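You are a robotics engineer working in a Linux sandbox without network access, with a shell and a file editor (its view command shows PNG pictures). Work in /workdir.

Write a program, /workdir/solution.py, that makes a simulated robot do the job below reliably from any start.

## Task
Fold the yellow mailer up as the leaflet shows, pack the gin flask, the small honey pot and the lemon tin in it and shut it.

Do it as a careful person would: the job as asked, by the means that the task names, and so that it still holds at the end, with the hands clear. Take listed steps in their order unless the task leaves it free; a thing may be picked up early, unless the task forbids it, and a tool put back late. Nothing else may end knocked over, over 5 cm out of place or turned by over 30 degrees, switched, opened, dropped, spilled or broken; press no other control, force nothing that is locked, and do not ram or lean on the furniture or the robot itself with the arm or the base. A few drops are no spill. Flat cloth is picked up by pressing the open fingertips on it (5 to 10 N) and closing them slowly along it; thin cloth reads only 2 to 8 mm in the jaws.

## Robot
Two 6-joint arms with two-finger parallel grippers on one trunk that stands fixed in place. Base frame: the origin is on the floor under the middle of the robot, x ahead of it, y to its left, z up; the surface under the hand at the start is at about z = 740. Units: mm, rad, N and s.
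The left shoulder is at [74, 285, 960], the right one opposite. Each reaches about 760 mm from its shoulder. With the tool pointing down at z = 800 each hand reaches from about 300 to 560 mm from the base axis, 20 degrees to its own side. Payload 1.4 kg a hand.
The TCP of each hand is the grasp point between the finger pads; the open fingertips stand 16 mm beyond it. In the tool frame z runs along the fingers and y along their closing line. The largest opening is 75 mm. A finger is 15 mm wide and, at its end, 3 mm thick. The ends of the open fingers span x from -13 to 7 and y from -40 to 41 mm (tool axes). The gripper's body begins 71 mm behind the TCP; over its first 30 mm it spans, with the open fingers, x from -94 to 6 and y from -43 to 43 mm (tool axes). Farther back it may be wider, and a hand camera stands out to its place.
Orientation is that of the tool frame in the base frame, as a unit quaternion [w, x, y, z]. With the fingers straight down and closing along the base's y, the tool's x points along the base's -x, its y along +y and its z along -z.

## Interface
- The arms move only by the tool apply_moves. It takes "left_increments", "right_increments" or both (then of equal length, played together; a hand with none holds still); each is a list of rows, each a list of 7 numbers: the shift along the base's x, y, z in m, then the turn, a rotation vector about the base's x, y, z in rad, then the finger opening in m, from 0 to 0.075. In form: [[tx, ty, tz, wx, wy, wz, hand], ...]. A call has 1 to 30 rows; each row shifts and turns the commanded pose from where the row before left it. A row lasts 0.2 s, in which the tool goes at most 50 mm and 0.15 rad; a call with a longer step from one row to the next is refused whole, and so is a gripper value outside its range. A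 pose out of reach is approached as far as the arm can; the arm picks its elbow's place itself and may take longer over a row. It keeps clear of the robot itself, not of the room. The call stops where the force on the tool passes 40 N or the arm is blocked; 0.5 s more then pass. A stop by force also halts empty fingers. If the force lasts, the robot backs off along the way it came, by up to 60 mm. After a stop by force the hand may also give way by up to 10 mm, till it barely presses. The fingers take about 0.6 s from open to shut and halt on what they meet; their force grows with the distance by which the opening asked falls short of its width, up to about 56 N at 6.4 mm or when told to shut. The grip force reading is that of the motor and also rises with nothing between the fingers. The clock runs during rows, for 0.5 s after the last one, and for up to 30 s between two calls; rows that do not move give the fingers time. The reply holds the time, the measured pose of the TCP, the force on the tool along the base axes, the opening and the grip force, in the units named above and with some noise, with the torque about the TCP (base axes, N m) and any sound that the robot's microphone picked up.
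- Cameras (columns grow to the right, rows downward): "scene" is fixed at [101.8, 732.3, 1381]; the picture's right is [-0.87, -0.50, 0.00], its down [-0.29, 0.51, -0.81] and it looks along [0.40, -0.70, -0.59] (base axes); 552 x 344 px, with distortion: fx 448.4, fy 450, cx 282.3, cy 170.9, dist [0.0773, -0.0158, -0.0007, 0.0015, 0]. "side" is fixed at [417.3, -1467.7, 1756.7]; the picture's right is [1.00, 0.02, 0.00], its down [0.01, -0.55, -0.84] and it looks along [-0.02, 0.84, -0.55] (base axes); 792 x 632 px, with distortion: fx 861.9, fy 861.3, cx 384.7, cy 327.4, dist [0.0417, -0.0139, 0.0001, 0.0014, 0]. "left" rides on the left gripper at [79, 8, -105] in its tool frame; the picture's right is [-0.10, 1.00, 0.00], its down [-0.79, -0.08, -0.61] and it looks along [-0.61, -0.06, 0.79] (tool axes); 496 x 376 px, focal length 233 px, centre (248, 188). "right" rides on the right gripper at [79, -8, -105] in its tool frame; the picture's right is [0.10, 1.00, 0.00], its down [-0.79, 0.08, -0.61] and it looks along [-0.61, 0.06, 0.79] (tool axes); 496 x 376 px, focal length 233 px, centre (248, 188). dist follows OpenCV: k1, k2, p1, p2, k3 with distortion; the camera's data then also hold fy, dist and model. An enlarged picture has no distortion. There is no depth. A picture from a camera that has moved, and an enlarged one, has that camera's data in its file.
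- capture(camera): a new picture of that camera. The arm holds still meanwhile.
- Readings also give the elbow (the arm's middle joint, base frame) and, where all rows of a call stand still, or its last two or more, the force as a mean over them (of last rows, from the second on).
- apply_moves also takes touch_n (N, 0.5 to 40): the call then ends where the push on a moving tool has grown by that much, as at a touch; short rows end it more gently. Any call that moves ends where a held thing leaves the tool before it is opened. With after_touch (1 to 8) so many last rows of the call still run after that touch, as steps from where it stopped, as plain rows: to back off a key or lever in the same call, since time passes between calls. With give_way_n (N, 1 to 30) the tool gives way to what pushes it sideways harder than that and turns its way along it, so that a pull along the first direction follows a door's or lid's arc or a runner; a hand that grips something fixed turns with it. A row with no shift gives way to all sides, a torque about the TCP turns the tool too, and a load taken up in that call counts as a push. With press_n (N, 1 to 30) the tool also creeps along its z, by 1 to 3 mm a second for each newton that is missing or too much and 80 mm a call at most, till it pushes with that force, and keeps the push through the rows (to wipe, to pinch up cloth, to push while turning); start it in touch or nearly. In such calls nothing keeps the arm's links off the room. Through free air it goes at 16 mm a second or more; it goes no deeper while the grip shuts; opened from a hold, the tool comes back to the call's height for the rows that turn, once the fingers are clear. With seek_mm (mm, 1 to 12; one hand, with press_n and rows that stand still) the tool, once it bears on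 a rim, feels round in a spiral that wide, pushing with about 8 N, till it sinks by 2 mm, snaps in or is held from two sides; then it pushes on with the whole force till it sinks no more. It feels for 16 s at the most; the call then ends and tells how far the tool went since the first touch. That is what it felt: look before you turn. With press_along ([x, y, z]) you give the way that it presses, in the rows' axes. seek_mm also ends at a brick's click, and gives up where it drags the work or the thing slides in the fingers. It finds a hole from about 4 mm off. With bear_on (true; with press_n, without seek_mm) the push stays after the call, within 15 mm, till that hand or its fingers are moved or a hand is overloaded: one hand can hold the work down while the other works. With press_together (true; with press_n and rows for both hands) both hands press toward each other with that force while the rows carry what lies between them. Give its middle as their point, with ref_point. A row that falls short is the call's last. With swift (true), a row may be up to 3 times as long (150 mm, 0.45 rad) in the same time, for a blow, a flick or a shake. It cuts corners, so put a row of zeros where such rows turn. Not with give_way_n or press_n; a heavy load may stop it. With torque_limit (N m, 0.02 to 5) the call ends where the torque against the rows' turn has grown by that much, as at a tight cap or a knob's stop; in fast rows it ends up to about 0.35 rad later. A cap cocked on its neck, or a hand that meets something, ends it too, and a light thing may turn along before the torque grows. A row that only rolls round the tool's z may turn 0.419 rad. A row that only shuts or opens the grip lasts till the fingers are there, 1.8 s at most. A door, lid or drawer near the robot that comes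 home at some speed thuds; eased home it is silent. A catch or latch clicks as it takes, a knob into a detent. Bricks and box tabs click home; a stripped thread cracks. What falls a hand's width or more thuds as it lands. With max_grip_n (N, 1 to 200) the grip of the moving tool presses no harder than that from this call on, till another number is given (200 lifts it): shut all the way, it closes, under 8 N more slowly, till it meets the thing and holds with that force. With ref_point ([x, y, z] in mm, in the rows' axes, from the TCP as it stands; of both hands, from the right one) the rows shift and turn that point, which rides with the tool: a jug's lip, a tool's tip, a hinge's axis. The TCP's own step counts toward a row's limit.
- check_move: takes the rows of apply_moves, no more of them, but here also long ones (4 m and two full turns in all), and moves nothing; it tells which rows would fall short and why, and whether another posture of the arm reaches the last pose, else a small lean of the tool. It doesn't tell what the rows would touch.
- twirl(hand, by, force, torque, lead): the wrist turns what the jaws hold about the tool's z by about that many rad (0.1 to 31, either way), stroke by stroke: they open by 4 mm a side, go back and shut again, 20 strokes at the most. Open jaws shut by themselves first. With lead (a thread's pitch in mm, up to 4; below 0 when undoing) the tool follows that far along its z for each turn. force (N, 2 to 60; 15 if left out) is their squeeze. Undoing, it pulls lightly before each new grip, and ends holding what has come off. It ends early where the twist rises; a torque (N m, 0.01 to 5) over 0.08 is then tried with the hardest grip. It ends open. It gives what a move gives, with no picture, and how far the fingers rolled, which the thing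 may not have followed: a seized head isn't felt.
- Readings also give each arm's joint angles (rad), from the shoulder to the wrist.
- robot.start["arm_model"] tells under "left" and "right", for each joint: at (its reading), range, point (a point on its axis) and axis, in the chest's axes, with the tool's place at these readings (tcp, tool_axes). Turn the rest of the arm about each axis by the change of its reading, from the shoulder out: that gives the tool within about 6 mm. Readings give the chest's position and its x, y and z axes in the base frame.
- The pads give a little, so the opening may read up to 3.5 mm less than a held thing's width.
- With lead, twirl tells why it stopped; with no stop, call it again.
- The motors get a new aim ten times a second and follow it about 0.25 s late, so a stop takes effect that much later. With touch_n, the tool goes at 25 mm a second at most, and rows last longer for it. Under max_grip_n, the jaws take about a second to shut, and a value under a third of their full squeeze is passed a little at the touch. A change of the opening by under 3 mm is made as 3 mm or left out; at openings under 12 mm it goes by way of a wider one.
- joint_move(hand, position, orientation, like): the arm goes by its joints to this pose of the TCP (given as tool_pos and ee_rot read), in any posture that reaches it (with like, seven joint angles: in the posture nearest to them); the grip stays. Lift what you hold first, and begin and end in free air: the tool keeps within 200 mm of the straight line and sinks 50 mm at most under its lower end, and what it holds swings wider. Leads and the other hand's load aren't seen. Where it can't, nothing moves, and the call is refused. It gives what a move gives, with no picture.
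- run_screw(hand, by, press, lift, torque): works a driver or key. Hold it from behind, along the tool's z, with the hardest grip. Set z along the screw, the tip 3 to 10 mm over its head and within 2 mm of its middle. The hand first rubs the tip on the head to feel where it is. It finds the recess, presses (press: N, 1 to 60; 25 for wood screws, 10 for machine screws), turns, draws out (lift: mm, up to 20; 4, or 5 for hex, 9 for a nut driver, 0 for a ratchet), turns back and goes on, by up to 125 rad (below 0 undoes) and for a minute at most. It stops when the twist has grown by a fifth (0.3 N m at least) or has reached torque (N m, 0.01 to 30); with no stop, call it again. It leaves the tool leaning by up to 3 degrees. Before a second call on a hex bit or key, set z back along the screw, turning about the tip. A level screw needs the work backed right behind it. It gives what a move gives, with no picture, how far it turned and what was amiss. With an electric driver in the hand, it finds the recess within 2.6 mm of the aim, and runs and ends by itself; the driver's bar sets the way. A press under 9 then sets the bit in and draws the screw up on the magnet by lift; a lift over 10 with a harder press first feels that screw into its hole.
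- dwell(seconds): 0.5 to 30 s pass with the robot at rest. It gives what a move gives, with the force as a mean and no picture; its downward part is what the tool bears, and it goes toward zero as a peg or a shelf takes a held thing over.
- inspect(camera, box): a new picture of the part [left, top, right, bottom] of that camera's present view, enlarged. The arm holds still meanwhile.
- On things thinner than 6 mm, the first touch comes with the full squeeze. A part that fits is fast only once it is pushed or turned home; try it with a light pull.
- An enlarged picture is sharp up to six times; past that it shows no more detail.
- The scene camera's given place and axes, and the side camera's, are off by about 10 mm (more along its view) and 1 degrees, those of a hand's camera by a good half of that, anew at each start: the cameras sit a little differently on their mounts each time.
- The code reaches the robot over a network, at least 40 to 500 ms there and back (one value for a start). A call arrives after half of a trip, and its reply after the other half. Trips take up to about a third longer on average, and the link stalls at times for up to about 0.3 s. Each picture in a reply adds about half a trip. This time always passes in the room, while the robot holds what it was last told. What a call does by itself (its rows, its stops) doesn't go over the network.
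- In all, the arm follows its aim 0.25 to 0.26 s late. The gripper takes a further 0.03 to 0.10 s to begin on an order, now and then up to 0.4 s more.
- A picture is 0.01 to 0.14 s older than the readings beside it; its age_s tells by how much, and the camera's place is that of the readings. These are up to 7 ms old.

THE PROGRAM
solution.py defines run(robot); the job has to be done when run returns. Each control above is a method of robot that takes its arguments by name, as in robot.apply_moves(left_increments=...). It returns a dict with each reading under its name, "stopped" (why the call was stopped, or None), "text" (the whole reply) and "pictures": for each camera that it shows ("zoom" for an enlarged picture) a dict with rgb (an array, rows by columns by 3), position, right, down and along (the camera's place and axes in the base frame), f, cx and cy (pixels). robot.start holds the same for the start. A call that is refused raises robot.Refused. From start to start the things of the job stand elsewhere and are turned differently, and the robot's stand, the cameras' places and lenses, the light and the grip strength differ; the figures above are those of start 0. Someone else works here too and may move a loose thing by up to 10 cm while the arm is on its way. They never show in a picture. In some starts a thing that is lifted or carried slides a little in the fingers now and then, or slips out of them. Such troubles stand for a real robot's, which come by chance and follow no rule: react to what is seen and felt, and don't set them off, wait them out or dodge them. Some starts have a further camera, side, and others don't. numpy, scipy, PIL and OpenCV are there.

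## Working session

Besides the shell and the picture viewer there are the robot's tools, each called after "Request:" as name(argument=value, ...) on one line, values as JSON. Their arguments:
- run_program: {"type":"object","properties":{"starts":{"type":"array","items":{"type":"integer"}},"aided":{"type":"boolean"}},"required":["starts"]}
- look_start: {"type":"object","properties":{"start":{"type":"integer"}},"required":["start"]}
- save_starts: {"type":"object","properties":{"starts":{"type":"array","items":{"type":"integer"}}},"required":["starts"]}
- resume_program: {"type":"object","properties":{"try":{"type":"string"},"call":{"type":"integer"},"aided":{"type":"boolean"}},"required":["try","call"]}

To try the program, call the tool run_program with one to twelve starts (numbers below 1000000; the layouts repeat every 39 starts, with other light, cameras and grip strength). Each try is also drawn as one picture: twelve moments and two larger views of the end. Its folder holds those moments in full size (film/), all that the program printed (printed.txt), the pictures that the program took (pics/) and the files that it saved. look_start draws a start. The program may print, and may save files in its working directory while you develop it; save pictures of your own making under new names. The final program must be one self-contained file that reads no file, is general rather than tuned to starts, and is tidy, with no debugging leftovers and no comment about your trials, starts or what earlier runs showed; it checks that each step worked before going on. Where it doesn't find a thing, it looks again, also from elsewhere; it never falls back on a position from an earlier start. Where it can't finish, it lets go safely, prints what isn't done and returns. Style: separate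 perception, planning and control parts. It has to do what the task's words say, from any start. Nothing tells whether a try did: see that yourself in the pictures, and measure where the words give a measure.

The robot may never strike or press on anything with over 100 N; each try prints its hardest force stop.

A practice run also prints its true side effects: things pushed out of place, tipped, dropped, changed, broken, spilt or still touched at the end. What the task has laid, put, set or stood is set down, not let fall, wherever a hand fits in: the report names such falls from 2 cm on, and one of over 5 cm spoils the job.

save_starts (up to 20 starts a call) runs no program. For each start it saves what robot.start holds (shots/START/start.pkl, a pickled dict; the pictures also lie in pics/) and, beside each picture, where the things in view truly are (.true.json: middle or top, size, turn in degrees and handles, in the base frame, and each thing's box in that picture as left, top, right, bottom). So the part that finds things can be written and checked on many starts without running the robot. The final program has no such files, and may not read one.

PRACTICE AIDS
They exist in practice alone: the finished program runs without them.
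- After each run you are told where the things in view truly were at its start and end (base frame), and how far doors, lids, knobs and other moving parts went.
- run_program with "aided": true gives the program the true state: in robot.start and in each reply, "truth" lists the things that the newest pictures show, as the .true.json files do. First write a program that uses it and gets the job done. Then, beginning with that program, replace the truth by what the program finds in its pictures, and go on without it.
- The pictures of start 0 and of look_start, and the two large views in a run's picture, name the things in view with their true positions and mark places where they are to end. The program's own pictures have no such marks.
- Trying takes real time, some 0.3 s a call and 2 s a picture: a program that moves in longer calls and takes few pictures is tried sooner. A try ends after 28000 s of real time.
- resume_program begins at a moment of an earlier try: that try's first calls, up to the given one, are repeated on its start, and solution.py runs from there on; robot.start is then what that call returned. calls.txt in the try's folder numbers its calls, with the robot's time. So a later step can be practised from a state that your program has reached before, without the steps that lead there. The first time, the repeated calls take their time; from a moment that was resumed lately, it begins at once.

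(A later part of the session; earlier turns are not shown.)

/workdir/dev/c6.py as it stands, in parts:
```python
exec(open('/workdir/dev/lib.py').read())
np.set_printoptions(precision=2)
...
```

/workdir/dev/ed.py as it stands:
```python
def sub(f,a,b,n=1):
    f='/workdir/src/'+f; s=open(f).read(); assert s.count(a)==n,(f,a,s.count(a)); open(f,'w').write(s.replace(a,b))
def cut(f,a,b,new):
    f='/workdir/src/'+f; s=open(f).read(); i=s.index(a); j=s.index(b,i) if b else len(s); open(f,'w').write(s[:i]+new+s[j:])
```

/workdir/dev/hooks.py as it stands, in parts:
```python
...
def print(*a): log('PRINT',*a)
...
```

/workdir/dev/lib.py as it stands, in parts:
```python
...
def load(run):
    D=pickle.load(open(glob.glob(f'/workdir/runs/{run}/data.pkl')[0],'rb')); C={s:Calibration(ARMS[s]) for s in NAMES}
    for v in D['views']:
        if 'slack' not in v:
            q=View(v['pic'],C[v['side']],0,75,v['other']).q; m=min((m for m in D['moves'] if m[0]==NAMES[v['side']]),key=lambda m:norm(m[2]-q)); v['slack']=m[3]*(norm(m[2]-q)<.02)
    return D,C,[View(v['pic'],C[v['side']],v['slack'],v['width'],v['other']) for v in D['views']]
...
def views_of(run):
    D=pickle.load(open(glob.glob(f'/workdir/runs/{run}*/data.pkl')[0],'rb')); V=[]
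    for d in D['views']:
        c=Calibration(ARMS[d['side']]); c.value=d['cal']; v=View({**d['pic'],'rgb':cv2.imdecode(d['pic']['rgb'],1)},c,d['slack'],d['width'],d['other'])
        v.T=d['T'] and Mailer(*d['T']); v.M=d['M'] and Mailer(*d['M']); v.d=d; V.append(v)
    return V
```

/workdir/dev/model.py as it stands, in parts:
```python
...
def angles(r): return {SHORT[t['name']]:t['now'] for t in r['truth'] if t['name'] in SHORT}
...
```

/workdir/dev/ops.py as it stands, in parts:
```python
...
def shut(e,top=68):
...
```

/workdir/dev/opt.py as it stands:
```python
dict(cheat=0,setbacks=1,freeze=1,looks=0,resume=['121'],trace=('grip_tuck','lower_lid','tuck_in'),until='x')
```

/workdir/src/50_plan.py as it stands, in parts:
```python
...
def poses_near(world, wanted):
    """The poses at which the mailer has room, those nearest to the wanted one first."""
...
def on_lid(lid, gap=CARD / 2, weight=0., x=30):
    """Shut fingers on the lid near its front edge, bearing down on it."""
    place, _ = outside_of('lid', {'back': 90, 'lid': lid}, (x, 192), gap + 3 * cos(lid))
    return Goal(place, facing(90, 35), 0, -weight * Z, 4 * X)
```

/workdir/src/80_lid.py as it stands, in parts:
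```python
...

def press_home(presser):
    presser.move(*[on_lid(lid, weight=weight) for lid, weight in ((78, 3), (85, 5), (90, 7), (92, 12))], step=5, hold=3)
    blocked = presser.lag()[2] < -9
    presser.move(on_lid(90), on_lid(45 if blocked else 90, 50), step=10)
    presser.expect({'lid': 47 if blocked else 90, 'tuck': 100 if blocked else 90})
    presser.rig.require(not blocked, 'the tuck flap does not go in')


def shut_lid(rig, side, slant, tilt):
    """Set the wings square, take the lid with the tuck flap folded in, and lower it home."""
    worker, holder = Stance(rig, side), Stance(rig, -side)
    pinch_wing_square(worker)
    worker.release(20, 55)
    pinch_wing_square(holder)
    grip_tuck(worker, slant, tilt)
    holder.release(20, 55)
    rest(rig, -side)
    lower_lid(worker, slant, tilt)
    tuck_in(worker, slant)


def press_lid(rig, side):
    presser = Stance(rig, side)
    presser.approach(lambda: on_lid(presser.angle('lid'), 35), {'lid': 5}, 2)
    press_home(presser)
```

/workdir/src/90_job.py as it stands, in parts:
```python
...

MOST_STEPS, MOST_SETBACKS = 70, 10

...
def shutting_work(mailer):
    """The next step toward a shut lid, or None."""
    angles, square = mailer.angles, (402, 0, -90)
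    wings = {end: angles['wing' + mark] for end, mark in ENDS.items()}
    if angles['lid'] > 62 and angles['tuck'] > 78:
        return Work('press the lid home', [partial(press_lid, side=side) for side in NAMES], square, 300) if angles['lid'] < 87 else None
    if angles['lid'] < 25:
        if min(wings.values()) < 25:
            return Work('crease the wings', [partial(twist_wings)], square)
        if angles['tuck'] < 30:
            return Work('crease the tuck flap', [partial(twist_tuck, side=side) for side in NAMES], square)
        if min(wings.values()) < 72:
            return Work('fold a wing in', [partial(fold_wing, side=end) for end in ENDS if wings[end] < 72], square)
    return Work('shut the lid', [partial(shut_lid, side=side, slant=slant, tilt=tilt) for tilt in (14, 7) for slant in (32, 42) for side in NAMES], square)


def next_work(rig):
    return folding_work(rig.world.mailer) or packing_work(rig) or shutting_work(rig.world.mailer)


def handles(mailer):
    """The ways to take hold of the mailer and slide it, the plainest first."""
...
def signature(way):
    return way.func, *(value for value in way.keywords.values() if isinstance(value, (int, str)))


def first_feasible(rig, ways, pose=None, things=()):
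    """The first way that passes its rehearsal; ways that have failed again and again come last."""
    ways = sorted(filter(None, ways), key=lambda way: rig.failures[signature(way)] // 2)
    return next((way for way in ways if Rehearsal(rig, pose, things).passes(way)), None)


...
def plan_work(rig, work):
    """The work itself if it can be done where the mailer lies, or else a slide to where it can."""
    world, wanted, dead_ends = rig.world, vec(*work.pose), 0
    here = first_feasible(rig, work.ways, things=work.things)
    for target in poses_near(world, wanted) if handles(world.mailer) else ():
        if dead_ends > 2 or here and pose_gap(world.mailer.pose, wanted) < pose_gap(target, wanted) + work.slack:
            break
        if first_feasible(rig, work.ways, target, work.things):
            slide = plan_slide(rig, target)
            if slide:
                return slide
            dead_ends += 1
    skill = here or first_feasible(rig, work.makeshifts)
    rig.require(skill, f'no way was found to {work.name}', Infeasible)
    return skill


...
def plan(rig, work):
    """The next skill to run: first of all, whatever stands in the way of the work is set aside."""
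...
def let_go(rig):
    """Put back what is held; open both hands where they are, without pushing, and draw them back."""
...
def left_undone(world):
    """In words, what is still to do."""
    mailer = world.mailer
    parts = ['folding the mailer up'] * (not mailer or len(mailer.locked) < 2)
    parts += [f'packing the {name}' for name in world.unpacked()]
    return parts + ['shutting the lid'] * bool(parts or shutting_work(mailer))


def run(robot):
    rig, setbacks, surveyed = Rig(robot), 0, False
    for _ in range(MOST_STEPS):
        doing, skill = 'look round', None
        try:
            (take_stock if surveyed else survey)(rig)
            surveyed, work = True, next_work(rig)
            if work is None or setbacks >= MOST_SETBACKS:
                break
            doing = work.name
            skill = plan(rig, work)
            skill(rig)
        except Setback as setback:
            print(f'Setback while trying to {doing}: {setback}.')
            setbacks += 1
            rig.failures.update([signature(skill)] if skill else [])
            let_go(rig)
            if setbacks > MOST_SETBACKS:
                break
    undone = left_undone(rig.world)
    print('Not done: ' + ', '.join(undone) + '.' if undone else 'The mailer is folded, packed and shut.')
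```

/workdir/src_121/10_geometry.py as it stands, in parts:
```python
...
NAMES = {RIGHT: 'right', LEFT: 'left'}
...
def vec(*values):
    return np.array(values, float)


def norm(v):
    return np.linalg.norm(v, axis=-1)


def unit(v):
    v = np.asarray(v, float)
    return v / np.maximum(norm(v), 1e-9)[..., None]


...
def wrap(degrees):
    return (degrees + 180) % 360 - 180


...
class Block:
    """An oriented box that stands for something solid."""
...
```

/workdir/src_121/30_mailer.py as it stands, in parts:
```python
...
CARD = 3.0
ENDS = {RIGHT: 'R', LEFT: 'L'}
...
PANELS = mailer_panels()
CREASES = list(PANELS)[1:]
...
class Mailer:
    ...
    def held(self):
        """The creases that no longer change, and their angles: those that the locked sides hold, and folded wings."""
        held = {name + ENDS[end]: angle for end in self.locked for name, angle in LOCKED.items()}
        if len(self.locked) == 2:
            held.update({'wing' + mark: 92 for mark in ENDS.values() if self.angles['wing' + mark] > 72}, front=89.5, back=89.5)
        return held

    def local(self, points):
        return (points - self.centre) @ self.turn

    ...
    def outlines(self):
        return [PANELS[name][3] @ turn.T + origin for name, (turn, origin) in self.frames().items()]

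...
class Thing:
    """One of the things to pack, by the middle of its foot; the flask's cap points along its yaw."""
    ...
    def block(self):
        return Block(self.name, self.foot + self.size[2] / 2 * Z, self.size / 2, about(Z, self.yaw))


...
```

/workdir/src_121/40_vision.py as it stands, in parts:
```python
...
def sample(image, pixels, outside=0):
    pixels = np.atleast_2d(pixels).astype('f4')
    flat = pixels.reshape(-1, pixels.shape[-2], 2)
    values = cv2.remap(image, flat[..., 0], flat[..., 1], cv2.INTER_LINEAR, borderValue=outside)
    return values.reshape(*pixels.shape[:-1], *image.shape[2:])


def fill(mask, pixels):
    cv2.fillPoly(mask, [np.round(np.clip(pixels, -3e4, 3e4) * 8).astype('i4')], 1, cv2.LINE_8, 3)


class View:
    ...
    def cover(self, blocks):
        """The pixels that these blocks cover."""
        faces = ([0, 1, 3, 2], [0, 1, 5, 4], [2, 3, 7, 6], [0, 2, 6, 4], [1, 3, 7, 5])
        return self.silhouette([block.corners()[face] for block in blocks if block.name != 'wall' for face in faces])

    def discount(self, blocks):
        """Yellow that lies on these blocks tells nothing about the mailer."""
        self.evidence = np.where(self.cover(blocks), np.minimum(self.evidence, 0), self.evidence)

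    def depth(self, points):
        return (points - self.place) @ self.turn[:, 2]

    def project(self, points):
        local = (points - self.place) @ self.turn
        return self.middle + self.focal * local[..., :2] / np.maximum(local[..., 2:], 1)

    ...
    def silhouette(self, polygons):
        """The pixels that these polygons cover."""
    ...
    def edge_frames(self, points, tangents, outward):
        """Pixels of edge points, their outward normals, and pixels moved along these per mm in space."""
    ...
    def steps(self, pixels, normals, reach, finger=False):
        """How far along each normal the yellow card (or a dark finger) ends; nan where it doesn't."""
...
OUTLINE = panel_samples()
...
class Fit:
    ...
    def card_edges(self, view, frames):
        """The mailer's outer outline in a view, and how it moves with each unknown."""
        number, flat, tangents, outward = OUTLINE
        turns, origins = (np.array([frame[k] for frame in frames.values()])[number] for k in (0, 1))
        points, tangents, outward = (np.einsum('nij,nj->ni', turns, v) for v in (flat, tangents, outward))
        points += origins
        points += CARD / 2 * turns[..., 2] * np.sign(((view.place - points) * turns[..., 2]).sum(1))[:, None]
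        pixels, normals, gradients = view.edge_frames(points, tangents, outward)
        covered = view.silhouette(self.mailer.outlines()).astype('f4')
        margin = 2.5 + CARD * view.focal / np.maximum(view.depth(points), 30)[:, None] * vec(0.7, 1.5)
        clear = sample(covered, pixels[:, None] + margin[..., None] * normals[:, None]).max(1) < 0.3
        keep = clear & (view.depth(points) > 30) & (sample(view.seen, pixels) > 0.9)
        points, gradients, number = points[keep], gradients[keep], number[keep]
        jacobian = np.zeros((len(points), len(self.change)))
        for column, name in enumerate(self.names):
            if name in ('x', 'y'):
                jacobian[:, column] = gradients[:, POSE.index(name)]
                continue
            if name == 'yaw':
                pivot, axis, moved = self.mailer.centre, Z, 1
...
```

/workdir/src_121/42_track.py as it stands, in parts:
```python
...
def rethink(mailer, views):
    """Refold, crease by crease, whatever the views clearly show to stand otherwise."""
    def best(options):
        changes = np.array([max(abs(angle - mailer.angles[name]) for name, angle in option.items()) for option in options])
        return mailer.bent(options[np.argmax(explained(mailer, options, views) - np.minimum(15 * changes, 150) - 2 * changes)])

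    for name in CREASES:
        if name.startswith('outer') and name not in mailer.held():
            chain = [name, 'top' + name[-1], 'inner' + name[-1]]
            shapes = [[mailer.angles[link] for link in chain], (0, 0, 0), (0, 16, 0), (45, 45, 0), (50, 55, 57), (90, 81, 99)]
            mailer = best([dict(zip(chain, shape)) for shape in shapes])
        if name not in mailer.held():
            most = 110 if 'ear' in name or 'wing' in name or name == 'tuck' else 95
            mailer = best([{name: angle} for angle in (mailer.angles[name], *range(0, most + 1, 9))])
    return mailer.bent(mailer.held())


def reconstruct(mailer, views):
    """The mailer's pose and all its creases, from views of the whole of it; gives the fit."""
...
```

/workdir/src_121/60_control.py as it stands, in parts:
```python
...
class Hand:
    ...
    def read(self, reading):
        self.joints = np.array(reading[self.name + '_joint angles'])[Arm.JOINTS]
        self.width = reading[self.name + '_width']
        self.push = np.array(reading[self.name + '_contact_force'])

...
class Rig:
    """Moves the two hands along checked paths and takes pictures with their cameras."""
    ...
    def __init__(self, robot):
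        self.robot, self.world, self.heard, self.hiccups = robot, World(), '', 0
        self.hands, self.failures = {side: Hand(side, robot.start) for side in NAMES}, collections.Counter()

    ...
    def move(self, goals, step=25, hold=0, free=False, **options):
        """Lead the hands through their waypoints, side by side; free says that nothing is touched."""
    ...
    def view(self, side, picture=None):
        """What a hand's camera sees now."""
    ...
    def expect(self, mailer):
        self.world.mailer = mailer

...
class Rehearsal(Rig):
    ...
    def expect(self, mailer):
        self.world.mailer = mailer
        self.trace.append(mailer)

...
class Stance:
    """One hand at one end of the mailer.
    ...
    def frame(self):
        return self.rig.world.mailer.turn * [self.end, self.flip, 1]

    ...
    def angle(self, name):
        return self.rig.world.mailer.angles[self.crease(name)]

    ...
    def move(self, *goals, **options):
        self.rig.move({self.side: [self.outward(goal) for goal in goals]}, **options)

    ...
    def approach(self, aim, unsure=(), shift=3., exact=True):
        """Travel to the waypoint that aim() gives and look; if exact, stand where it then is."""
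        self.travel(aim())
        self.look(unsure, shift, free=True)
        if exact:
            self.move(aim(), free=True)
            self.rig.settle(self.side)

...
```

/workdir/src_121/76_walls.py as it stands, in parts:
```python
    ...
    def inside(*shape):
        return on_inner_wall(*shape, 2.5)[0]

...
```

View /workdir/v/a.png

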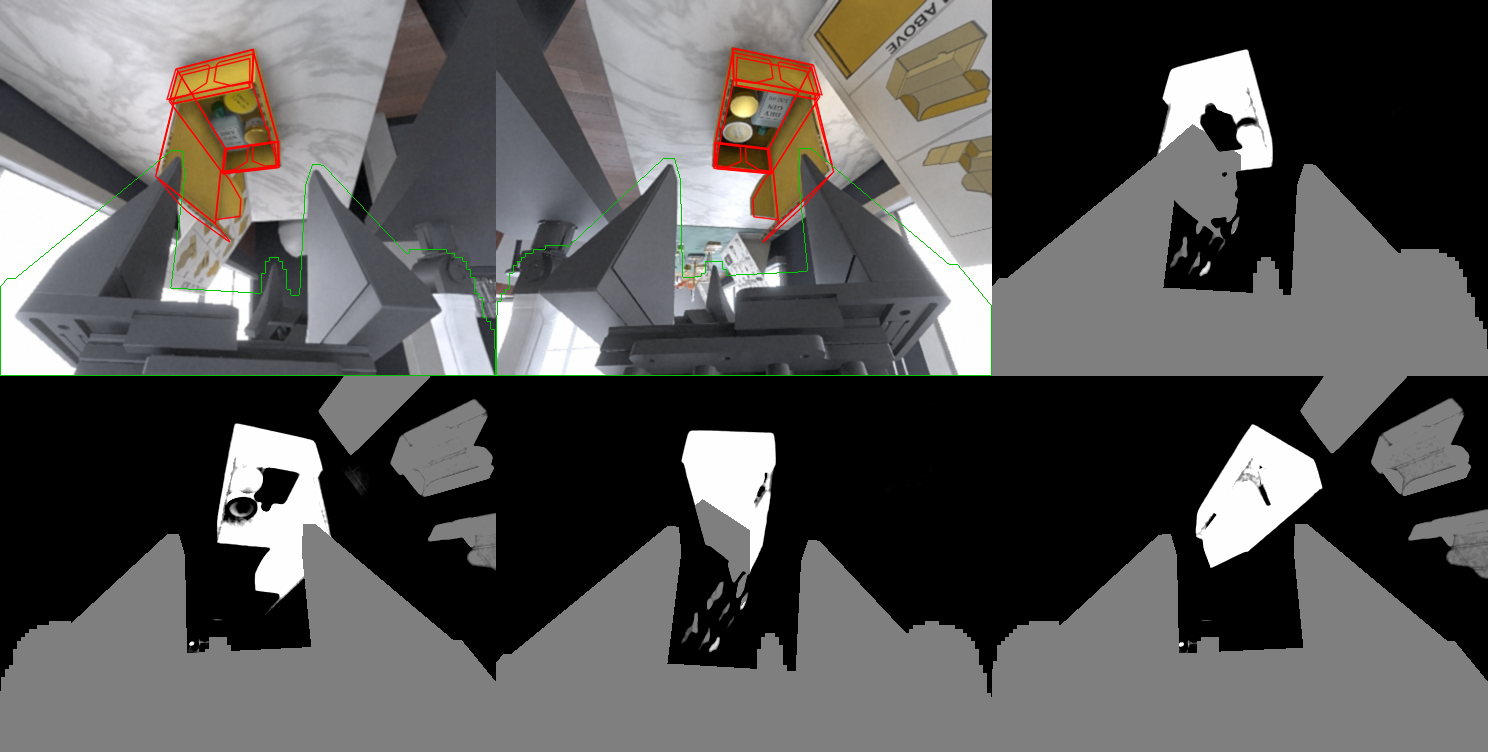

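```bash
cd /workdir; grep -n -B22 "^OUTLINE" src/40_vision.py | cut -d- -f2- | head -40; sed -n '/^class View/,/^class Fit/p' src/40_vision.py | sed -n 1,125p
```

```text
            length, tangent = norm(b - a), unit(b - a)
            if length > 6:
                for s in np.linspace(2.5, length - 2.5, max(1, int(length / 5))):
                    rows.append([number, *(a + s * tangent), *tangent, *(sense * np.cross(tangent, Z))])
    rows = np.array(rows)
    return rows[:, 0].astype(int), rows[:, 1:4], rows[:, 4:7], rows[:, 7:]


def finger_samples(width):
    """Points along the outlines of the fingers as their camera sees them, in the hand's frame."""
    depths, steps = np.arange(2, 45, 1.5), np.arange(1, 49, 2.)
    back = np.interp(depths, [1, 8, 15, 22, 30, 38, 46], [2.4, 3.6, 4.9, 6, 8.3, 11.8, 15.2])
    slope = np.interp(steps, [0, 8, 20, 35, 50], [-6.5, -14.3, -23, -32.6, -42.4])
    lines = []
    for s in (1, -1):
        lines += [(np.column_stack([6 + 0 * depths, s * (width / 2 + back), -depths]), s * Y),
                  (np.column_stack([slope, s * (width / 2 + 0 * steps), -steps]), -s * Y),
                  (np.array([(6, s * (width / 2 + y), 0) for y in (0.9, 1, 1.2, 1.3)]), Z)]
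    return (np.vstack([line for line, _ in lines]), np.vstack([unit(np.gradient(line, axis=0)) for line, _ in lines]),
            np.vstack([np.tile(out, (len(line), 1)) for line, out in lines]))


202:OUTLINE = panel_samples()
class View:
    """A hand camera's picture, with where it was taken and which of its pixels show the robot."""

    def __init__(self, picture, calibration, slack, width, obstacles):
        self.calibration, self.width = calibration, width
        self.focal, self.middle = picture['f'], vec(picture['cx'], picture['cy']) - 0.5
        place, mount = calibration.arm.camera
        turn = axes(picture['along'], np.asarray(picture['right'])) @ mount.T
        self.q = calibration.arm.solve(picture['position'] - turn @ place, turn)[0] - calibration.PLAY * slack
        self.nudge = np.zeros(6)
        self.aim()
        self.rgb = cv2.GaussianBlur(picture['rgb'].astype('f4'), (0, 0), 0.7)
        red, green, blue = self.rgb.transpose(2, 0, 1)
        self.light = (red + green) / 2
        self.tint = np.minimum(red, 1.15 * green) - blue
        self.yellow = self.tint / (np.maximum(red, green) + 12)
        self.obstacles = obstacles
        self.mask()

    def aim(self):
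        """Work out the camera's true pose, and how it moves with each calibration value."""
        calibration = self.calibration
        shapes = calibration.shapes(self.q)
        self.tip, self.hand, points, directions = calibration.arm.chain(self.q + shapes @ calibration.value[:-6])
        place, turn = calibration.seat()
        self.place = self.tip + self.hand @ place + self.nudge[:3]
        self.turn = rotation_of(self.nudge[3:]) @ self.hand @ turn
        joints = np.hstack([np.cross(directions, self.place - points), directions]).T
        self.twists = np.hstack([joints @ shapes, np.kron(np.eye(2), self.hand)])

    def mask(self):
        """Mark the pixels in which the robot's own hand and the obstacles (spheres) hide the scene."""
        blind = np.zeros(self.light.shape, 'u1')
        half = self.width / 2
        fingers = [[(7, s * half, 1), (-8, s * half, 1), (7, s * (half + 3), 1), (7, s * (half + 28), -78),
                    (-64, s * half, -76), (-95, s * half, -88), (-95, s * (half + 28), -88)] for s in (1, -1)]
        body = [(x, s * max(half + 28, 58), z) for s in (1, -1) for x, z in ((8, -75), (-95, -88), (8, -125), (-95, -125))]
        for part in fingers + [body]:
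            pixels = self.project(self.tip + np.array(part) @ self.hand.T)
            fill(blind, cv2.convexHull(pixels.astype('f4'))[:, 0])
        if self.place[0] < TRUNK.half[0] + 10:
            blind |= self.silhouette([TRUNK.corners()[[1, 3, 7, 5]]])
        centres, radii = (self.obstacles[:, :3] - self.place) @ self.turn, self.obstacles[:, 3] + 7
        coarse = np.dstack(np.meshgrid(*(np.arange(1.5, size, 4) for size in blind.shape[::-1])))
        rays = unit(np.insert(coarse - self.middle, 2, self.focal, 2))
        hidden = (rays @ centres.T > np.sqrt(np.maximum(norm(centres) ** 2 - radii ** 2, 400))).any(2)
        blind |= cv2.resize(hidden.astype('u1'), blind.shape[::-1], interpolation=cv2.INTER_NEAREST)
        self.seen = 1 - cv2.dilate(blind, np.ones((7, 7), 'u1')).astype('f4')
        self.evidence = np.clip((self.yellow - 0.3) * 8, -1, 1) * self.seen

    def cover(self, blocks):
        """The pixels that these blocks cover."""
        faces = ([0, 1, 3, 2], [0, 1, 5, 4], [2, 3, 7, 6], [0, 2, 6, 4], [1, 3, 7, 5])
        return self.silhouette([block.corners()[face] for block in blocks if block.name != 'wall' for face in faces])

    def discount(self, blocks):
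        """Yellow that lies on these blocks tells nothing about the mailer."""
        self.evidence = np.where(self.cover(blocks), np.minimum(self.evidence, 0), self.evidence)

    def depth(self, points):
        return (points - self.place) @ self.turn[:, 2]

    def project(self, points):
        local = (points - self.place) @ self.turn
        return self.middle + self.focal * local[..., :2] / np.maximum(local[..., 2:], 1)

    def lift(self, pixels, height):
        """The points at this height that these pixels show."""
        flat = (np.asarray(pixels, float) - self.middle) / self.focal
        rays = flat @ self.turn[:, :2].T + self.turn[:, 2]
        return self.place + rays * (height - self.place[2]) / np.minimum(rays[..., 2:], -0.05)

    def silhouette(self, polygons):
        """The pixels that these polygons cover."""
        mask = np.zeros(self.light.shape, 'u1')
        for polygon in polygons:
            depth = self.depth(polygon) - 12
            if depth.min() < 0:
                kept = []
                for a, b, da, db in zip(polygon, np.roll(polygon, -1, 0), depth, np.roll(depth, -1)):
                    kept += [a] * int(da >= 0) + ([a + (b - a) * da / (da - db)] if da * db < 0 else [])
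                polygon = np.array(kept)
            if len(polygon) > 2:
                fill(mask, self.project(polygon))
        return mask

    def edge_frames(self, points, tangents, outward):
        """Pixels of edge points, their outward normals, and pixels moved along these per mm in space."""
        pixels = self.project(points)
        normals = unit((self.project(points + 0.1 * tangents) - pixels)[:, ::-1] * [1, -1])
        normals *= np.sign(((self.project(points + outward) - pixels) * normals).sum(1))[:, None]
        inward = ((pixels - self.middle) * normals).sum(1, keepdims=True)
        gradients = np.hstack([self.focal * normals, -inward]) @ self.turn.T
        return pixels, normals, gradients / np.maximum(self.depth(points), 1)[:, None]

    def steps(self, pixels, normals, reach, finger=False):
        """How far along each normal the yellow card (or a dark finger) ends; nan where it doesn't."""
        offsets = np.arange(-np.ceil(reach.max()) - 3, np.ceil(reach.max()) + 3.1, 0.5)
        line = pixels[:, None] + offsets[:, None] * normals[:, None]
        if finger:
            light = sample(self.light, line)
            inside, outside = light[:, :-12], light[:, 12:]
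            strength = (light[:, 8:-4] - light[:, 4:-8]) / 60 * ((outside > 1.35 * inside + 10) & (inside < 110))
        else:
            tint, yellow, seen = (sample(image, line) for image in (self.tint, self.yellow, self.seen))
            valid = (yellow[:, :-12] > 0.33) & (yellow[:, 12:] < 0.27) & (seen[:, :-12] + seen[:, 12:] > 1.9)
            strength = (tint[:, 4:-8] - tint[:, 8:-4]) / np.maximum(tint[:, :-12], 12) * valid
        offsets = offsets[6:-6]
        ratio = offsets / reach[:, None]
        best = np.argmax(np.minimum(strength, 1.2) * np.exp(-0.4 * ratio ** 2) * (np.abs(ratio) <= 1), 1)
        best = np.clip(best, 1, len(offsets) - 2)
        before, peak, after = (strength[np.arange(len(best)), best + k] for k in (-1, 0, 1))
        fine = np.clip(0.5 * (before - after) / np.minimum(before - 2 * peak + after, -1e-6), -1, 1)
        return np.where((peak > 0.22) & (np.abs(offsets[best]) <= reach), offsets[best] + 0.5 * fine, np.nan)


# ======================================================================================
# Perception: fitting the mailer to pictures
# ======================================================================================

def panel_samples():
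    """Points along the outlines of all panels: panel number, place, tangent, outward direction."""
    rows = []
    for number, (_, _, _, outline) in enumerate(PANELS.values()):
        sense = np.sign(cv2.contourArea(outline[:, :2].astype('f4'), True))
```

```bash
cd /workdir; cat > /tmp/a.py <<'E'
exec(open('/workdir/dev/lib.py').read())
import collections
number,flat,tang,outw=OUTLINE; names=list(PANELS)
def resid(v,M):
    frames=M.frames()
    turns, origins = (np.array([frame[k] for frame in frames.values()])[number] for k in (0, 1))
    P,Tn,O=(np.einsum('nij,nj->ni', turns, a) for a in (flat,tang,outw)); P=P+origins
    P+=CARD/2*turns[...,2]*np.sign(((v.place-P)*turns[...,2]).sum(1))[:,None]
    px,n,g=v.edge_frames(P,Tn,O); cov=v.silhouette(M.outlines()).astype('f4')
    mg=2.5+CARD*v.focal/np.maximum(v.depth(P),30)[:,None]*vec(.7,1.5)
    keep=(sample(cov,px[:,None]+mg[...,None]*n[:,None]).max(1)<.3)&(sample(v.seen,px)>.9)
    off=v.steps(px[keep],n[keep],np.full(keep.sum(),6.))/norm(g[keep])
    return [(names[k]+str(np.round(o[:2]).astype(int)),r,unit(gg)@M.turn) for k,o,r,gg in zip(number[keep],outw[keep],off,g[keep]) if np.isfinite(r)]
for title,sets in (('open',[('123',(2,3,6,7,10,11)),('121',(2,3,6,7,11,12,15,16))]),('shut',[('123',(15,16,18,19,21,22))])):
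  for side in 1,-1:
    R=collections.defaultdict(list); G={}
    for run,I in sets:
        V=views_of(run) if run=='121' or title=='open' and side==1 else V123
        if run=='123': V123=V
        for i in I:
            if V[i].d['side']==side:
                for k,r,g in resid(V[i],V[i].T): R[k].append(r); G[k]=g
    print(title,side); print(*[f'  {k:18s} n{len(r):3d} {np.median(r):5.1f} dir{G[k]}' for k,r in R.items() if len(r)>14],sep='\n')
E
python3 /tmp/a.py
```

```text
open 1
  base[1 0]          n147   1.3 dir[ 0.9 -0.  -0.5]
  base[ 0 -1]        n259   3.7 dir[ 0.  -1.  -0.2]
  front[-1  0]       n 77   2.7 dir[-0.2 -1.  -0. ]
  front[0 1]         n252   2.0 dir[-0.  -1.  -0.2]
  back[1 0]          n 34   2.6 dir[0.7 0.7 0. ]
  lid[1 0]           n 89  -0.6 dir[0.7 0.8 0. ]
  tuck[0 1]          n 99  -2.4 dir[-0.2 -0.9 -0.3]
  tuck[-1  0]        n 45   3.6 dir[-0.4 -0.1  0.9]
  front earR[0 1]    n 57   3.8 dir[ 0.9 -0.  -0.5]
  front earR[-1  0]  n 24   3.7 dir[-0.3 -1.  -0. ]
  back earR[ 0 -1]   n 63   3.4 dir[ 0.9  0.  -0.5]
  back earR[-1  0]   n 70   0.9 dir[0.7 0.7 0. ]
  outerR[ 0 -1]      n 32   3.5 dir[-0.3 -0.9  0. ]
  outerR[0 1]        n 77  -2.5 dir[ 0.7  0.7 -0. ]
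  outerR[-1  0]      n154  -0.8 dir[ 0.9 -0.  -0.5]
  wingR[-1  0]       n 76  -2.6 dir[0.7 0.7 0. ]
  front earL[1 0]    n 70   4.4 dir[-0.2 -1.  -0. ]
  outerL[ 0 -1]      n 77   2.8 dir[-0.2 -1.  -0. ]
  outerL[-1  0]      n111   1.0 dir[-0.5  0.   0.8]
  topL[1 0]          n105  -1.3 dir[-0.5 -0.   0.8]
  innerL[1 0]        n101   3.6 dir[-0.5 -0.   0.8]
  wingL[-1 -1]       n 23   5.4 dir[-0.1 -0.9 -0.5]
  wingL[-1  0]       n 41   5.1 dir[-0.3 -0.9 -0. ]
  wingL[0 1]         n 66   1.5 dir[-0.4 -0.1  0.9]
  wingR[ 1 -1]       n 17  -0.3 dir[ 0.7  0.7 -0. ]
  lid[0 1]           n 37  -2.0 dir[0.  0.6 0.8]
  tuck[ 0 -1]        n 33  -3.9 dir[0.  0.6 0.8]
open -1
  base[-1  0]        n147   0.9 dir[-0.9  0.  -0.5]
  base[ 0 -1]        n259   3.4 dir[ 0.  -1.  -0.1]
  front[1 0]         n 78   2.0 dir[ 0.1 -1.  -0. ]
  front[0 1]         n252   1.8 dir[-0.  -1.  -0.1]
  back[-1  0]        n 24   2.5 dir[-0.6  0.8  0. ]
  lid[-1  0]         n 93  -0.8 dir[-0.6  0.8  0. ]
  tuck[0 1]          n 98  -2.6 dir[-0.  -0.8 -0.6]
  front earR[-1  0]  n 70   3.7 dir[ 0.1 -1.  -0. ]
  outerR[ 0 -1]      n 77   2.2 dir[ 0.1 -1.  -0. ]
  outerR[1 0]        n132   0.9 dir[ 0.5 -0.   0.8]
  topR[-1  0]        n122  -1.3 dir[0.5 0.  0.8]
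  innerR[ 0 -1]      n 15   8.3 dir[ 0.1 -1.  -0.1]
  innerR[-1  0]      n122   3.6 dir[0.6 0.  0.8]
  wingR[ 1 -1]       n 55   5.1 dir[-0.1 -0.7 -0.6]
  wingR[1 0]         n 42   4.0 dir[ 0.3 -1.  -0. ]
  wingR[0 1]         n 61   1.1 dir[ 0.5 -0.3  0.8]
  front earL[0 1]    n 56   3.3 dir[-0.9 -0.  -0.5]
  front earL[1 0]    n 41   4.9 dir[ 0.2 -1.  -0. ]
  back earL[ 0 -1]   n 61   3.1 dir[-0.9  0.  -0.5]
  back earL[1 0]     n 70   0.3 dir[-0.6  0.8  0. ]
  outerL[ 0 -1]      n 47   4.4 dir[ 0.2 -1.   0. ]
  outerL[0 1]        n 77  -2.9 dir[-0.7  0.8 -0. ]
  outerL[1 0]        n154  -1.1 dir[-0.9 -0.  -0.5]
  wingL[1 0]         n 93  -3.2 dir[-0.6  0.8  0. ]
  tuck[1 0]          n 42   3.1 dir[ 0.4 -0.2  0.9]
  lid[0 1]           n 39  -1.5 dir[0.  0.7 0.7]
  tuck[ 0 -1]        n 36  -3.4 dir[-0.   0.7  0.7]
shut 1
  base[1 0]          n 63   2.3 dir[ 0.9 -0.  -0.5]
  base[ 0 -1]        n111   3.0 dir[-0.  -1.  -0.2]
  front[-1  0]       n 33   1.8 dir[-0.1 -1.  -0. ]
  front[0 1]         n108   1.2 dir[ 0.  -1.  -0.2]
  back[0 1]          n108  -0.2 dir[-0.   0.8  0.6]
  lid[ 0 -1]         n 96  -2.2 dir[-0.   0.8  0.6]
  tuck[0 1]          n 72   4.3 dir[-0.  -1.  -0.2]
  tuck[-1  0]        n 19   6.4 dir[-0.1 -1.  -0. ]
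  front earR[0 1]    n 27   4.9 dir[ 0.9 -0.  -0.5]
  back earR[ 0 -1]   n 27   4.1 dir[ 0.9  0.  -0.5]
  back earR[-1  0]   n 30   2.2 dir[0.7 0.7 0. ]
  outerR[ 0 -1]      n 17   2.7 dir[-0.3 -1.   0. ]
  outerR[0 1]        n 33  -1.6 dir[ 0.7  0.7 -0. ]
  outerR[-1  0]      n 66   0.2 dir[ 0.9  0.  -0.5]
  front earL[1 0]    n 30   3.6 dir[-0.1 -1.  -0. ]
  outerL[ 0 -1]      n 33   2.1 dir[-0.1 -1.  -0. ]
  outerL[-1  0]      n 57   0.5 dir[-0.5 -0.   0.8]
  topL[1 0]          n 51  -1.7 dir[-0.5  0.   0.8]
  innerL[1 0]        n 53   3.2 dir[-0.5  0.   0.8]
shut -1
  base[-1  0]        n 63  -0.2 dir[-0.9  0.  -0.5]
  base[ 0 -1]        n111   3.1 dir[ 0.  -1.  -0.1]
  front[1 0]         n 33   2.1 dir[ 0.1 -1.  -0. ]
  front[0 1]         n108   1.4 dir[-0.  -1.  -0.1]
  back[0 1]          n108   0.0 dir[0.  0.8 0.5]
  lid[ 0 -1]         n 96  -2.0 dir[-0.   0.8  0.5]
  tuck[1 0]          n 21   6.2 dir[ 0.1 -1.  -0. ]
  tuck[0 1]          n 72   4.5 dir[-0.  -1.  -0.2]
  front earR[-1  0]  n 30   3.6 dir[ 0.1 -1.  -0. ]
  outerR[ 0 -1]      n 33   2.7 dir[ 0.1 -1.  -0. ]
  outerR[1 0]        n 66   2.4 dir[ 0.5 -0.   0.8]
  topR[-1  0]        n 60   0.3 dir[ 0.5 -0.   0.8]
  innerR[-1  0]      n 60   5.2 dir[ 0.6 -0.   0.8]
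  front earL[0 1]    n 27   2.3 dir[-0.9 -0.  -0.5]
  front earL[1 0]    n 18   4.4 dir[ 0.2 -1.  -0. ]
  back earL[ 0 -1]   n 27   1.9 dir[-0.9  0.  -0.5]
  back earL[1 0]     n 30   0.4 dir[-0.6  0.8  0. ]
  outerL[ 0 -1]      n 18   3.7 dir[ 0.2 -1.   0. ]
  outerL[0 1]        n 33  -3.3 dir[-0.7  0.7 -0. ]
  outerL[1 0]        n 66  -2.2 dir[-0.9 -0.  -0.5]
```

```bash
cd /workdir; grep -n -A8 "^def fill\|^def sample" src/40_vision.py | cut -d- -f2-; cat > dev/ev_stock.py <<'E'
# errors of reconstruct() on logged stock views
exec(open('/workdir/dev/lib.py').read())
from multiprocessing import Pool
def one(run):
    V=views_of(run); w=pickle.load(open(glob.glob(f'/workdir/runs/{run}*/data.pkl')[0],'rb'))['world']; out=[]
    for i in range(min(len(V)-1,20 if run.startswith('123') else 999)):
        a,b=V[i:i+2]
        if a.d['who'].startswith('take_stock') and b.d['who'].startswith('take_stock') and a.d['side']==1 and b.d['side']==-1 and a.T:
            M=a.M; M.locked=tuple(e for e,m in ENDS.items() if M.angles['top'+m]+M.angles['inner'+m]>160 and a.T.angles['outer'+m]>85)
            for v in a,b: v.discount([Block(**k) for k in w['fixtures']]+[Thing(n,*t).block() for n,t in a.d['things'].items()])
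            f=reconstruct(M,[a,b]); T=b.T; m=f.mailer
            out.append((run,i,len(M.locked),f.quality,np.r_[T.local(m.centre)[:2],wrap(m.yaw-T.yaw)],{n:(round(m.angles[n]),round(T.angles[n])) for n in CREASES if abs(m.angles[n]-T.angles[n])>4 and n not in M.held() and 'ear' not in n}))
    return out
R=sum(Pool(6).map(one,sys.argv[1:]),[])
for k in 0,1,2:
    E=np.array([r[4] for r in R if r[2]==k]).reshape(-1,3)
    if len(E): print('locked',k,len(E),'mean',E.mean(0),'rms',np.sqrt((E**2).mean(0)),'q %.2f'%np.mean([r[3] for r in R if r[2]==k]))
for r in R:
    if r[5] and (r[2]==2 or max(abs(a-b) for a,b in r[5].values())>10): print(r[0],r[1],r[2],r[5])
E
python3 dev/ev_stock.py 120_start3 120_start29 120_start37 120_start7 121 123
```

```text
43:def sample(image, pixels, outside=0):
    pixels = np.atleast_2d(pixels).astype('f4')
    flat = pixels.reshape(-1, pixels.shape[-2], 2)
    values = cv2.remap(image, flat[..., 0], flat[..., 1], cv2.INTER_LINEAR, borderValue=outside)
    return values.reshape(*pixels.shape[:-1], *image.shape[2:])


50:def fill(mask, pixels):
    cv2.fillPoly(mask, [np.round(np.clip(pixels, -3e4, 3e4) * 8).astype('i4')], 1, cv2.LINE_8, 3)


class View:
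    """A hand camera's picture, with where it was taken and which of its pixels show the robot."""

    def __init__(self, picture, calibration, slack, width, obstacles):
        self.calibration, self.width = calibration, width
Still running in the background as job /tmp/bash_jobs.1000/0e036e93ebaf (pid 14513).
```

```bash
cd /workdir; kill -- -$(cat /tmp/bash_jobs.1000/0e036e93ebaf/pid); nproc; sed -i 's/R=sum(Pool(6).map(one,sys.argv\[1:\]),\[\])/R=sum(map(one,sys.argv[1:]),[])/' dev/ev_stock.py; time OMP_NUM_THREADS=1 timeout 400 python3 dev/ev_stock.py 120_start3 120_start29 120_start37 120_start7 121 123
```

```text
2
locked 0 40 mean [ 0.1 -1.   0. ] rms [0.5 1.3 0.1] q 0.97
locked 1 11 mean [ 0.9 -1.   0. ] rms [1.7 1.2 0.2] q 0.92
locked 2 36 mean [ 0.8 -1.9  0.3] rms [1.8 2.4 0.4] q 0.86
120_start3 82 2 {'tuck': (4, 0)}
120_start3 105 2 {'tuck': (5, 0)}
120_start3 114 2 {'tuck': (6, 0)}
120_start37 82 2 {'tuck': (4, 0)}
120_start37 105 2 {'tuck': (5, 0)}
120_start37 114 2 {'tuck': (6, 0)}
120_start7 85 1 {'tuck': (7, 0), 'topL': (71, 45), 'innerL': (42, 69)}
120_start7 89 1 {'tuck': (6, 0), 'topL': (57, 45), 'innerL': (60, 69)}
120_start7 92 1 {'topL': (56, 45), 'innerL': (59, 69)}
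121 6 2 {'wingR': (46, 42), 'wingL': (45, 40)}
121 11 2 {'wingR': (47, 41), 'wingL': (44, 40)}
121 15 2 {'tuck': (100, 96)}
121 31 2 {'lid': (88, 52), 'tuck': (85, 104)}
123 2 2 {'tuck': (108, 44), 'wingR': (52, 42), 'wingL': (56, 40)}
123 6 2 {'wingL': (44, 40)}
123 15 2 {'lid': (85, 91)}
123 18 2 {'lid': (85, 91)}
real	0m40.423s
user	0m37.223s
sys	0m2.282s
```

```bash
cd /workdir; cat > /tmp/e.py <<'E'
exec(open('/workdir/dev/ed.py').read())
sub('40_vision.py','''    def silhouette(self, polygons):
        """The pixels that these polygons cover."""
        mask = np.zeros(self.light.shape, 'u1')''','''    def silhouette(self, polygons, zoom=1):
        """The pixels that these polygons cover."""
        mask = np.zeros(np.multiply(self.light.shape, zoom), 'u1')''')
sub('40_vision.py','fill(mask, self.project(polygon))\n        return mask','fill(mask, zoom * self.project(polygon))\n        return mask')
sub('40_vision.py','''        covered = view.silhouette(self.mailer.outlines()).astype('f4')
        margin = 2.5 + CARD * view.focal / np.maximum(view.depth(points), 30)[:, None] * vec(0.7, 1.5)
        clear = sample(covered, pixels[:, None] + margin[..., None] * normals[:, None]).max(1) < 0.3
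''','''        covered = view.silhouette(self.mailer.outlines(), 3)
        margin = vec(0.6, 2.5, 2.5) + CARD * view.focal / np.maximum(view.depth(points), 30)[:, None] * vec(0.65, 0.7, 1.5)
        clear = sample(covered, 3 * (pixels[:, None] + margin[..., None] * normals[:, None])).max(1) == 0
''')
sub('42_track.py','''        if name not in mailer.held():
            most''','''        if name == 'lid' and len(mailer.locked) == 2:
            pairs = [(mailer.angles['lid'], mailer.angles['tuck']), *itertools.product(range(0, 91, 10), range(0, 111, 22))]
            mailer = best([{'lid': lid, 'tuck': tuck} for lid, tuck in pairs])
        if name not in mailer.held():
            most''')
E
python3 /tmp/e.py; time OMP_NUM_THREADS=1 timeout 400 python3 dev/ev_stock.py 120_start3 120_start29 120_start37 120_start7 121 123
```

```text
locked 0 40 mean [ 0.1 -0.9  0. ] rms [0.5 1.3 0.2] q 0.98
locked 1 11 mean [ 0.5 -1.   0. ] rms [1.4 1.1 0.2] q 0.96
locked 2 36 mean [ 0.7 -1.5  0.3] rms [1.3 2.  0.4] q 0.94
120_start7 85 1 {'tuck': (6, 0), 'topL': (54, 45), 'innerL': (89, 69)}
121 6 2 {'wingR': (46, 42), 'wingL': (45, 40)}
121 11 2 {'wingR': (46, 41)}
121 15 2 {'wingL': (44, 40)}
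123 2 2 {'wingR': (47, 42), 'wingL': (46, 40)}
123 6 2 {'wingL': (44, 40)}
123 15 2 {'lid': (96, 91), 'tuck': (82, 88)}
123 18 2 {'lid': (96, 91), 'tuck': (82, 89)}
real	0m42.258s
user	0m39.782s
sys	0m2.066s
```

```bash
cd /workdir; cat src/72_things.py src/78_pack.py
```

```text
# ======================================================================================
# Skills: handling the things
# ======================================================================================

GRIP_FORCE = {'flask': 35, 'pot': 22, 'tin': 22}


def pick(rig, side, name, yaw, pitch):
    """Take a thing from the counter and lift it a little."""
    world, hand = rig.world, rig.hands[side]
    for _ in range(3):
        rig.travel(side, grasp_of(world.things[name], yaw, pitch).back(65))
        if rig.spot(side, name) < 12:
            break
    thing = world.things[name]
    grasp = grasp_of(thing, yaw, pitch)
    rig.move({side: grasp.back(32)}, free=True)
    rig.settle(side)
    rig.keep_clear(side, [grasp.back(distance) for distance in (24, 12, 0)], world.solids(but=name))
    rig.move({side: grasp}, step=12)
    rig.move({side: Goal(width=0)}, hold=5, max_grip_n=GRIP_FORCE[name])
    rig.require(abs(hand.width + 1 - thing.size[1]) < 4.5, f'the fingers missed the {name}')
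    hand.load = Load(world.things.pop(name), *rig.pose(side))
    rig.move({side: hand.goal.moved(20 * Z)}, step=10)


def set_down(rig, side, foot, turn):
    """Carry the held thing low over the counter and set it down with its foot at this place."""
    hand = rig.hands[side]
    load, goal = hand.load, Goal(foot, turn, 0, at=hand.load.foot)
    rig.travel(side, goal.moved(20 * Z))
    rig.settle(side, 3)
    rig.move({side: goal.moved(-Z)}, step=5, hold=1)
    hand.load = None
    rig.move({side: Goal(width=min(OPEN, load.thing.size[1] + 20))}, hold=3)
    rig.move({side: hand.goal.back(55)})


def park(rig, side, name, grip, target, yaw):
    """Move a thing to another place on the counter."""
    pick(rig, side, name, *grip)
    set_down(rig, side, target.foot, grasp_of(target, yaw, grip[1]).turn)
    rig.world.things[name] = target


def put_back(rig, side):
    """Return the held thing to where it was taken from."""
    load = rig.hands[side].load
    set_down(rig, side, load.thing.foot, load.turn)
    rig.world.things[load.thing.name] = load.thing


# ======================================================================================
# Skills: packing
# ======================================================================================

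PACKING_PITCHES = {'flask': (10, 0, 20), 'pot': (21,), 'tin': (26,)}


def stow(stance, turn, way):
    """Lower the held thing into the mailer, its foot along these points, and let go of it."""
    hand, name = stance.hand, stance.hand.load.thing.name
    goals = [Goal(point, turn, 0, at=hand.load.foot) for point in way]
    stance.approach(lambda: goals[0])
    stance.keep_clear(goals, ('lid', 'tuck', 'wing'), fingers=False)
    stance.keep_clear(goals, ('inner', 'top'))
    for goal in goals[1:]:
        stance.move(goal, step=8)
        if stance.lag()[2] < -7:
            stance.move(goals[0], step=10)
            raise Setback(f'the {name} does not get down to the floor of the mailer')
    width, hand.load = hand.load.thing.size[1] + 10, None
    stance.rig.world.packed[name] = vec(way[-1][0] * stance.end, way[-1][1])
    stance.move(Goal(goals[-1].place - stance.lag() * (0.7, 0.7, 0), at=goals[-1].at))
    stance.move(Goal(width=width), hold=3)
    stance.move(stance.now.moved((-0.1 * way[-1][0], -5, 72)), step=15)


def pack_flask(rig, side, grip):
    """Lay the flask along the middle of the floor, with room beside its cap."""
    rest(rig, -side)
    pick(rig, side, 'flask', *grip)
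    x = 18 if grip[0] == 0 else -18
    stow(Stance(rig, side), facing(90, grip[1], -4), [(x, -7, 72), (x, -3, 30), (x, -2, 12), (x, -2, 1)])


def make_room(rig, side, pitch):
    """Put the fingers between the flask and the front wall and spread them, which slides the flask to the back."""
    stance, x = Stance(rig, side), rig.world.packed['flask'][0]
    entry = Goal((1.35 * x * side, -27, 75), facing(90, pitch, 10), 0)
    stance.approach(lambda: entry)
    stance.keep_clear([entry, entry.moved((0, 5, -63), width=30)], ('lid', 'tuck', 'wing', 'inner', 'top'))
    stance.move(entry.moved((0, -9, -43)), entry.moved((0, -9, -63)), step=8)
    blocked = stance.lag()[2] < -7
    if not blocked:
        stance.move(*[entry.moved((0, -9 + 13.5 * share, -63), width=30 * share) for share in np.linspace(0.2, 1, 5)], hold=2)
        rig.world.packed['flask'] = vec(x, 25)
    stance.move(entry.moved((0, -3, -60), width=0), entry, step=12)
    rig.require(not blocked, 'there is no gap before the flask')


def pack_round(rig, side, name, grip):
    """Stand the pot close before the flask's body, or lay the tin in the nook by its cap: the tuck flap needs room at the front."""
    body = np.sign(rig.world.packed['flask'][0]) * side
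    rest(rig, -side)
    pick(rig, side, name, *grip)
    if name == 'pot':
        roll, way = 0, [(35, -24, 72), (35, -27, 36), (35, -27, 14), (35, -24, 4), (35, -18, 0.5)]
    else:
        roll, way = 9 * body, [(-42, -22, 72), (-43, -21, 38), (-44, -21, 16), (-45, -19, 7), (-47, -10, 4)]
    stow(Stance(rig, side), leaning(grip[1], roll), [(x * body, y, z) for x, y, z in way])
```

```bash
cd /workdir; cat > /tmp/e.py <<'E'
exec(open('/workdir/dev/ed.py').read())
cut('90_job.py','def run(robot):',None,'''def run(robot):
    rig, setbacks, surveyed, repeats = Rig(robot), 0, False, collections.Counter()
    for _ in range(MOST_STEPS):
        doing, skill = 'look round', None
        try:
            (take_stock if surveyed else survey)(rig)
            surveyed, work = True, next_work(rig)
            if work is None or setbacks >= MOST_SETBACKS:
                break
            doing = work.name
            repeats[doing] += 1
            if repeats[doing] > MOST_REPEATS:
                break
            skill = plan(rig, work)
            rig.tries[signature(skill)] += skill in work.ways
            skill(rig)
        except Setback as setback:
            print(f'Setback while trying to {doing}: {setback}.')
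            setbacks += 1
            if skill and skill not in work.ways:
                rig.tries[signature(skill)] += 1
            let_go(rig)
            if setbacks > MOST_SETBACKS:
                break
    undone = left_undone(rig.world)
    print('Not done: ' + ', '.join(undone) + '.' if undone else 'The mailer is folded, packed and shut.')
''')
sub('90_job.py','MOST_STEPS, MOST_SETBACKS = 70, 10','MOST_STEPS, MOST_SETBACKS, MOST_REPEATS = 70, 10, 14')
sub('90_job.py','rig.failures[signature(way)]','rig.tries[signature(way)]')
sub('90_job.py','ways that have failed again and again come last','ways that were tried again and again come last')
sub('60_control.py','self.hands, self.failures =','self.hands, self.tries =')
sub('90_job.py','for target in poses_near(world, wanted) if handles(world.mailer) else ():','for target in itertools.islice(poses_near(world, wanted), 60 * bool(handles(world.mailer))):')
sub('90_job.py','for tilt in (14, 7) for slant in (32, 42) for side in NAMES]','\n                                 for tilt in (14, 7) for slant in (32, 42) for side in NAMES]')
sub('90_job.py','tilt=tilt) \n','tilt=tilt)\n')
cut('80_lid.py','def press_home(','def shut_lid(','')
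cut('80_lid.py','def press_lid(',None,'''def press_lid(rig, side):
    """Press home a lid that stands ajar with its tuck flap inside."""
    presser = Stance(rig, side)
    presser.approach(lambda: on_lid(min(90, presser.angle('lid')), 35), {'lid': 5}, 2)
    presser.move(*[on_lid(lid, weight=weight) for lid, weight in ((78, 3), (85, 5), (90, 7), (92, 12))], step=5, hold=3)
    presser.move(on_lid(90), on_lid(90, 50), step=10)
    presser.expect({'lid': 90, 'tuck': 90})
''')
E
python3 /tmp/e.py; ./build.sh; grep -n "failures" src/*.py dev/sim.py; echo "dict(cheat=0,setbacks=4,freeze=0,looks=0,resume=['124'],trace=(),until='x')" > dev/opt.py; time OMP_NUM_THREADS=1 timeout 500 python3 dev/sim.py q 12 3 7 20 23 33 38 2>&1 | tail -12 | cut -c1-200
```

```text
dev/sim.py:5:    def __init__(s,rig): s.world,s.hands,s.heard,s.trace=rig.world,rig.hands,'',[]; s.rows=0; s.failures=rig.failures
Traceback (most recent call last):
  File "/workdir/dev/sim.py", line 28, in <module>
    for k in map(int,sys.argv[2:]): dry(k,sys.argv[1]=='v')
                                    ~~~^^^^^^^^^^^^^^^^^^^^
  File "/workdir/dev/sim.py", line 15, in dry
    r=Rig(Fake(k)); r.world=layout(k); r=Dry(r); out=[]; t0=time.time()
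                                         ~~~^^^
  File "/workdir/dev/sim.py", line 5, in __init__
    def __init__(s,rig): s.world,s.hands,s.heard,s.trace=rig.world,rig.hands,'',[]; s.rows=0; s.failures=rig.failures
                                                                                                         ^^^^^^^^^^^^
AttributeError: 'Rig' object has no attribute 'failures'
real	0m0.738s
user	0m0.614s
sys	0m0.073s
```

```bash
cd /workdir; sed -i 's/failures/tries/g' dev/sim.py; time OMP_NUM_THREADS=1 timeout 560 python3 dev/sim.py q $(seq 0 38) 2>&1 | cut -c1-150
```

```text
Traceback (most recent call last):
  File "/workdir/dev/sim.py", line 28, in <module>
    for k in map(int,sys.argv[2:]): dry(k,sys.argv[1]=='v')
                                    ~~~^^^^^^^^^^^^^^^^^^^^
  File "/workdir/dev/sim.py", line 15, in dry
    r=Rig(Fake(k)); r.world=layout(k); r=Dry(r); out=[]; t0=time.time()
                            ~~~~~~^^^
  File "/workdir/dev/sim.py", line 11, in layout
    W=pickle.load(open('/workdir/dev/worlds.pkl','rb'))[k]; T=truths(k); m=T['yellow mailer']
      ~~~~~~~~~~~~~~~~~~~~~~~~~~~~~~~~~~~~~~~~~~~~~~~~~^^^
KeyError: 0
real	0m0.545s
user	0m0.454s
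sys	0m0.072s
```

```bash
cd /workdir; OMP_NUM_THREADS=1 timeout 560 python3 dev/sim.py q 12 3 7 20 23 33 38 2>&1 | cut -c1-150
```

```text
12 rows 5566 cpu 5 n 23 slides 4 parks 1 [402.   0. -90.] 
3 rows 5956 cpu 7 n 24 slides 6 parks 0 [402.   0. -90.] 
7 rows 5938 cpu 8 n 25 slides 6 parks 1 [402.   0. 270.] 
20 rows 5775 cpu 5 n 24 slides 5 parks 1 [402.   0. -90.] 
23 rows 6463 cpu 9 n 27 slides 7 parks 2 [402.   0. -90.] 
33 rows 6254 cpu 9 n 26 slides 7 parks 1 [402.   0. 270.] 
38 rows 5618 cpu 6 n 23 slides 4 parks 1 [402.   0. -90.] 
```

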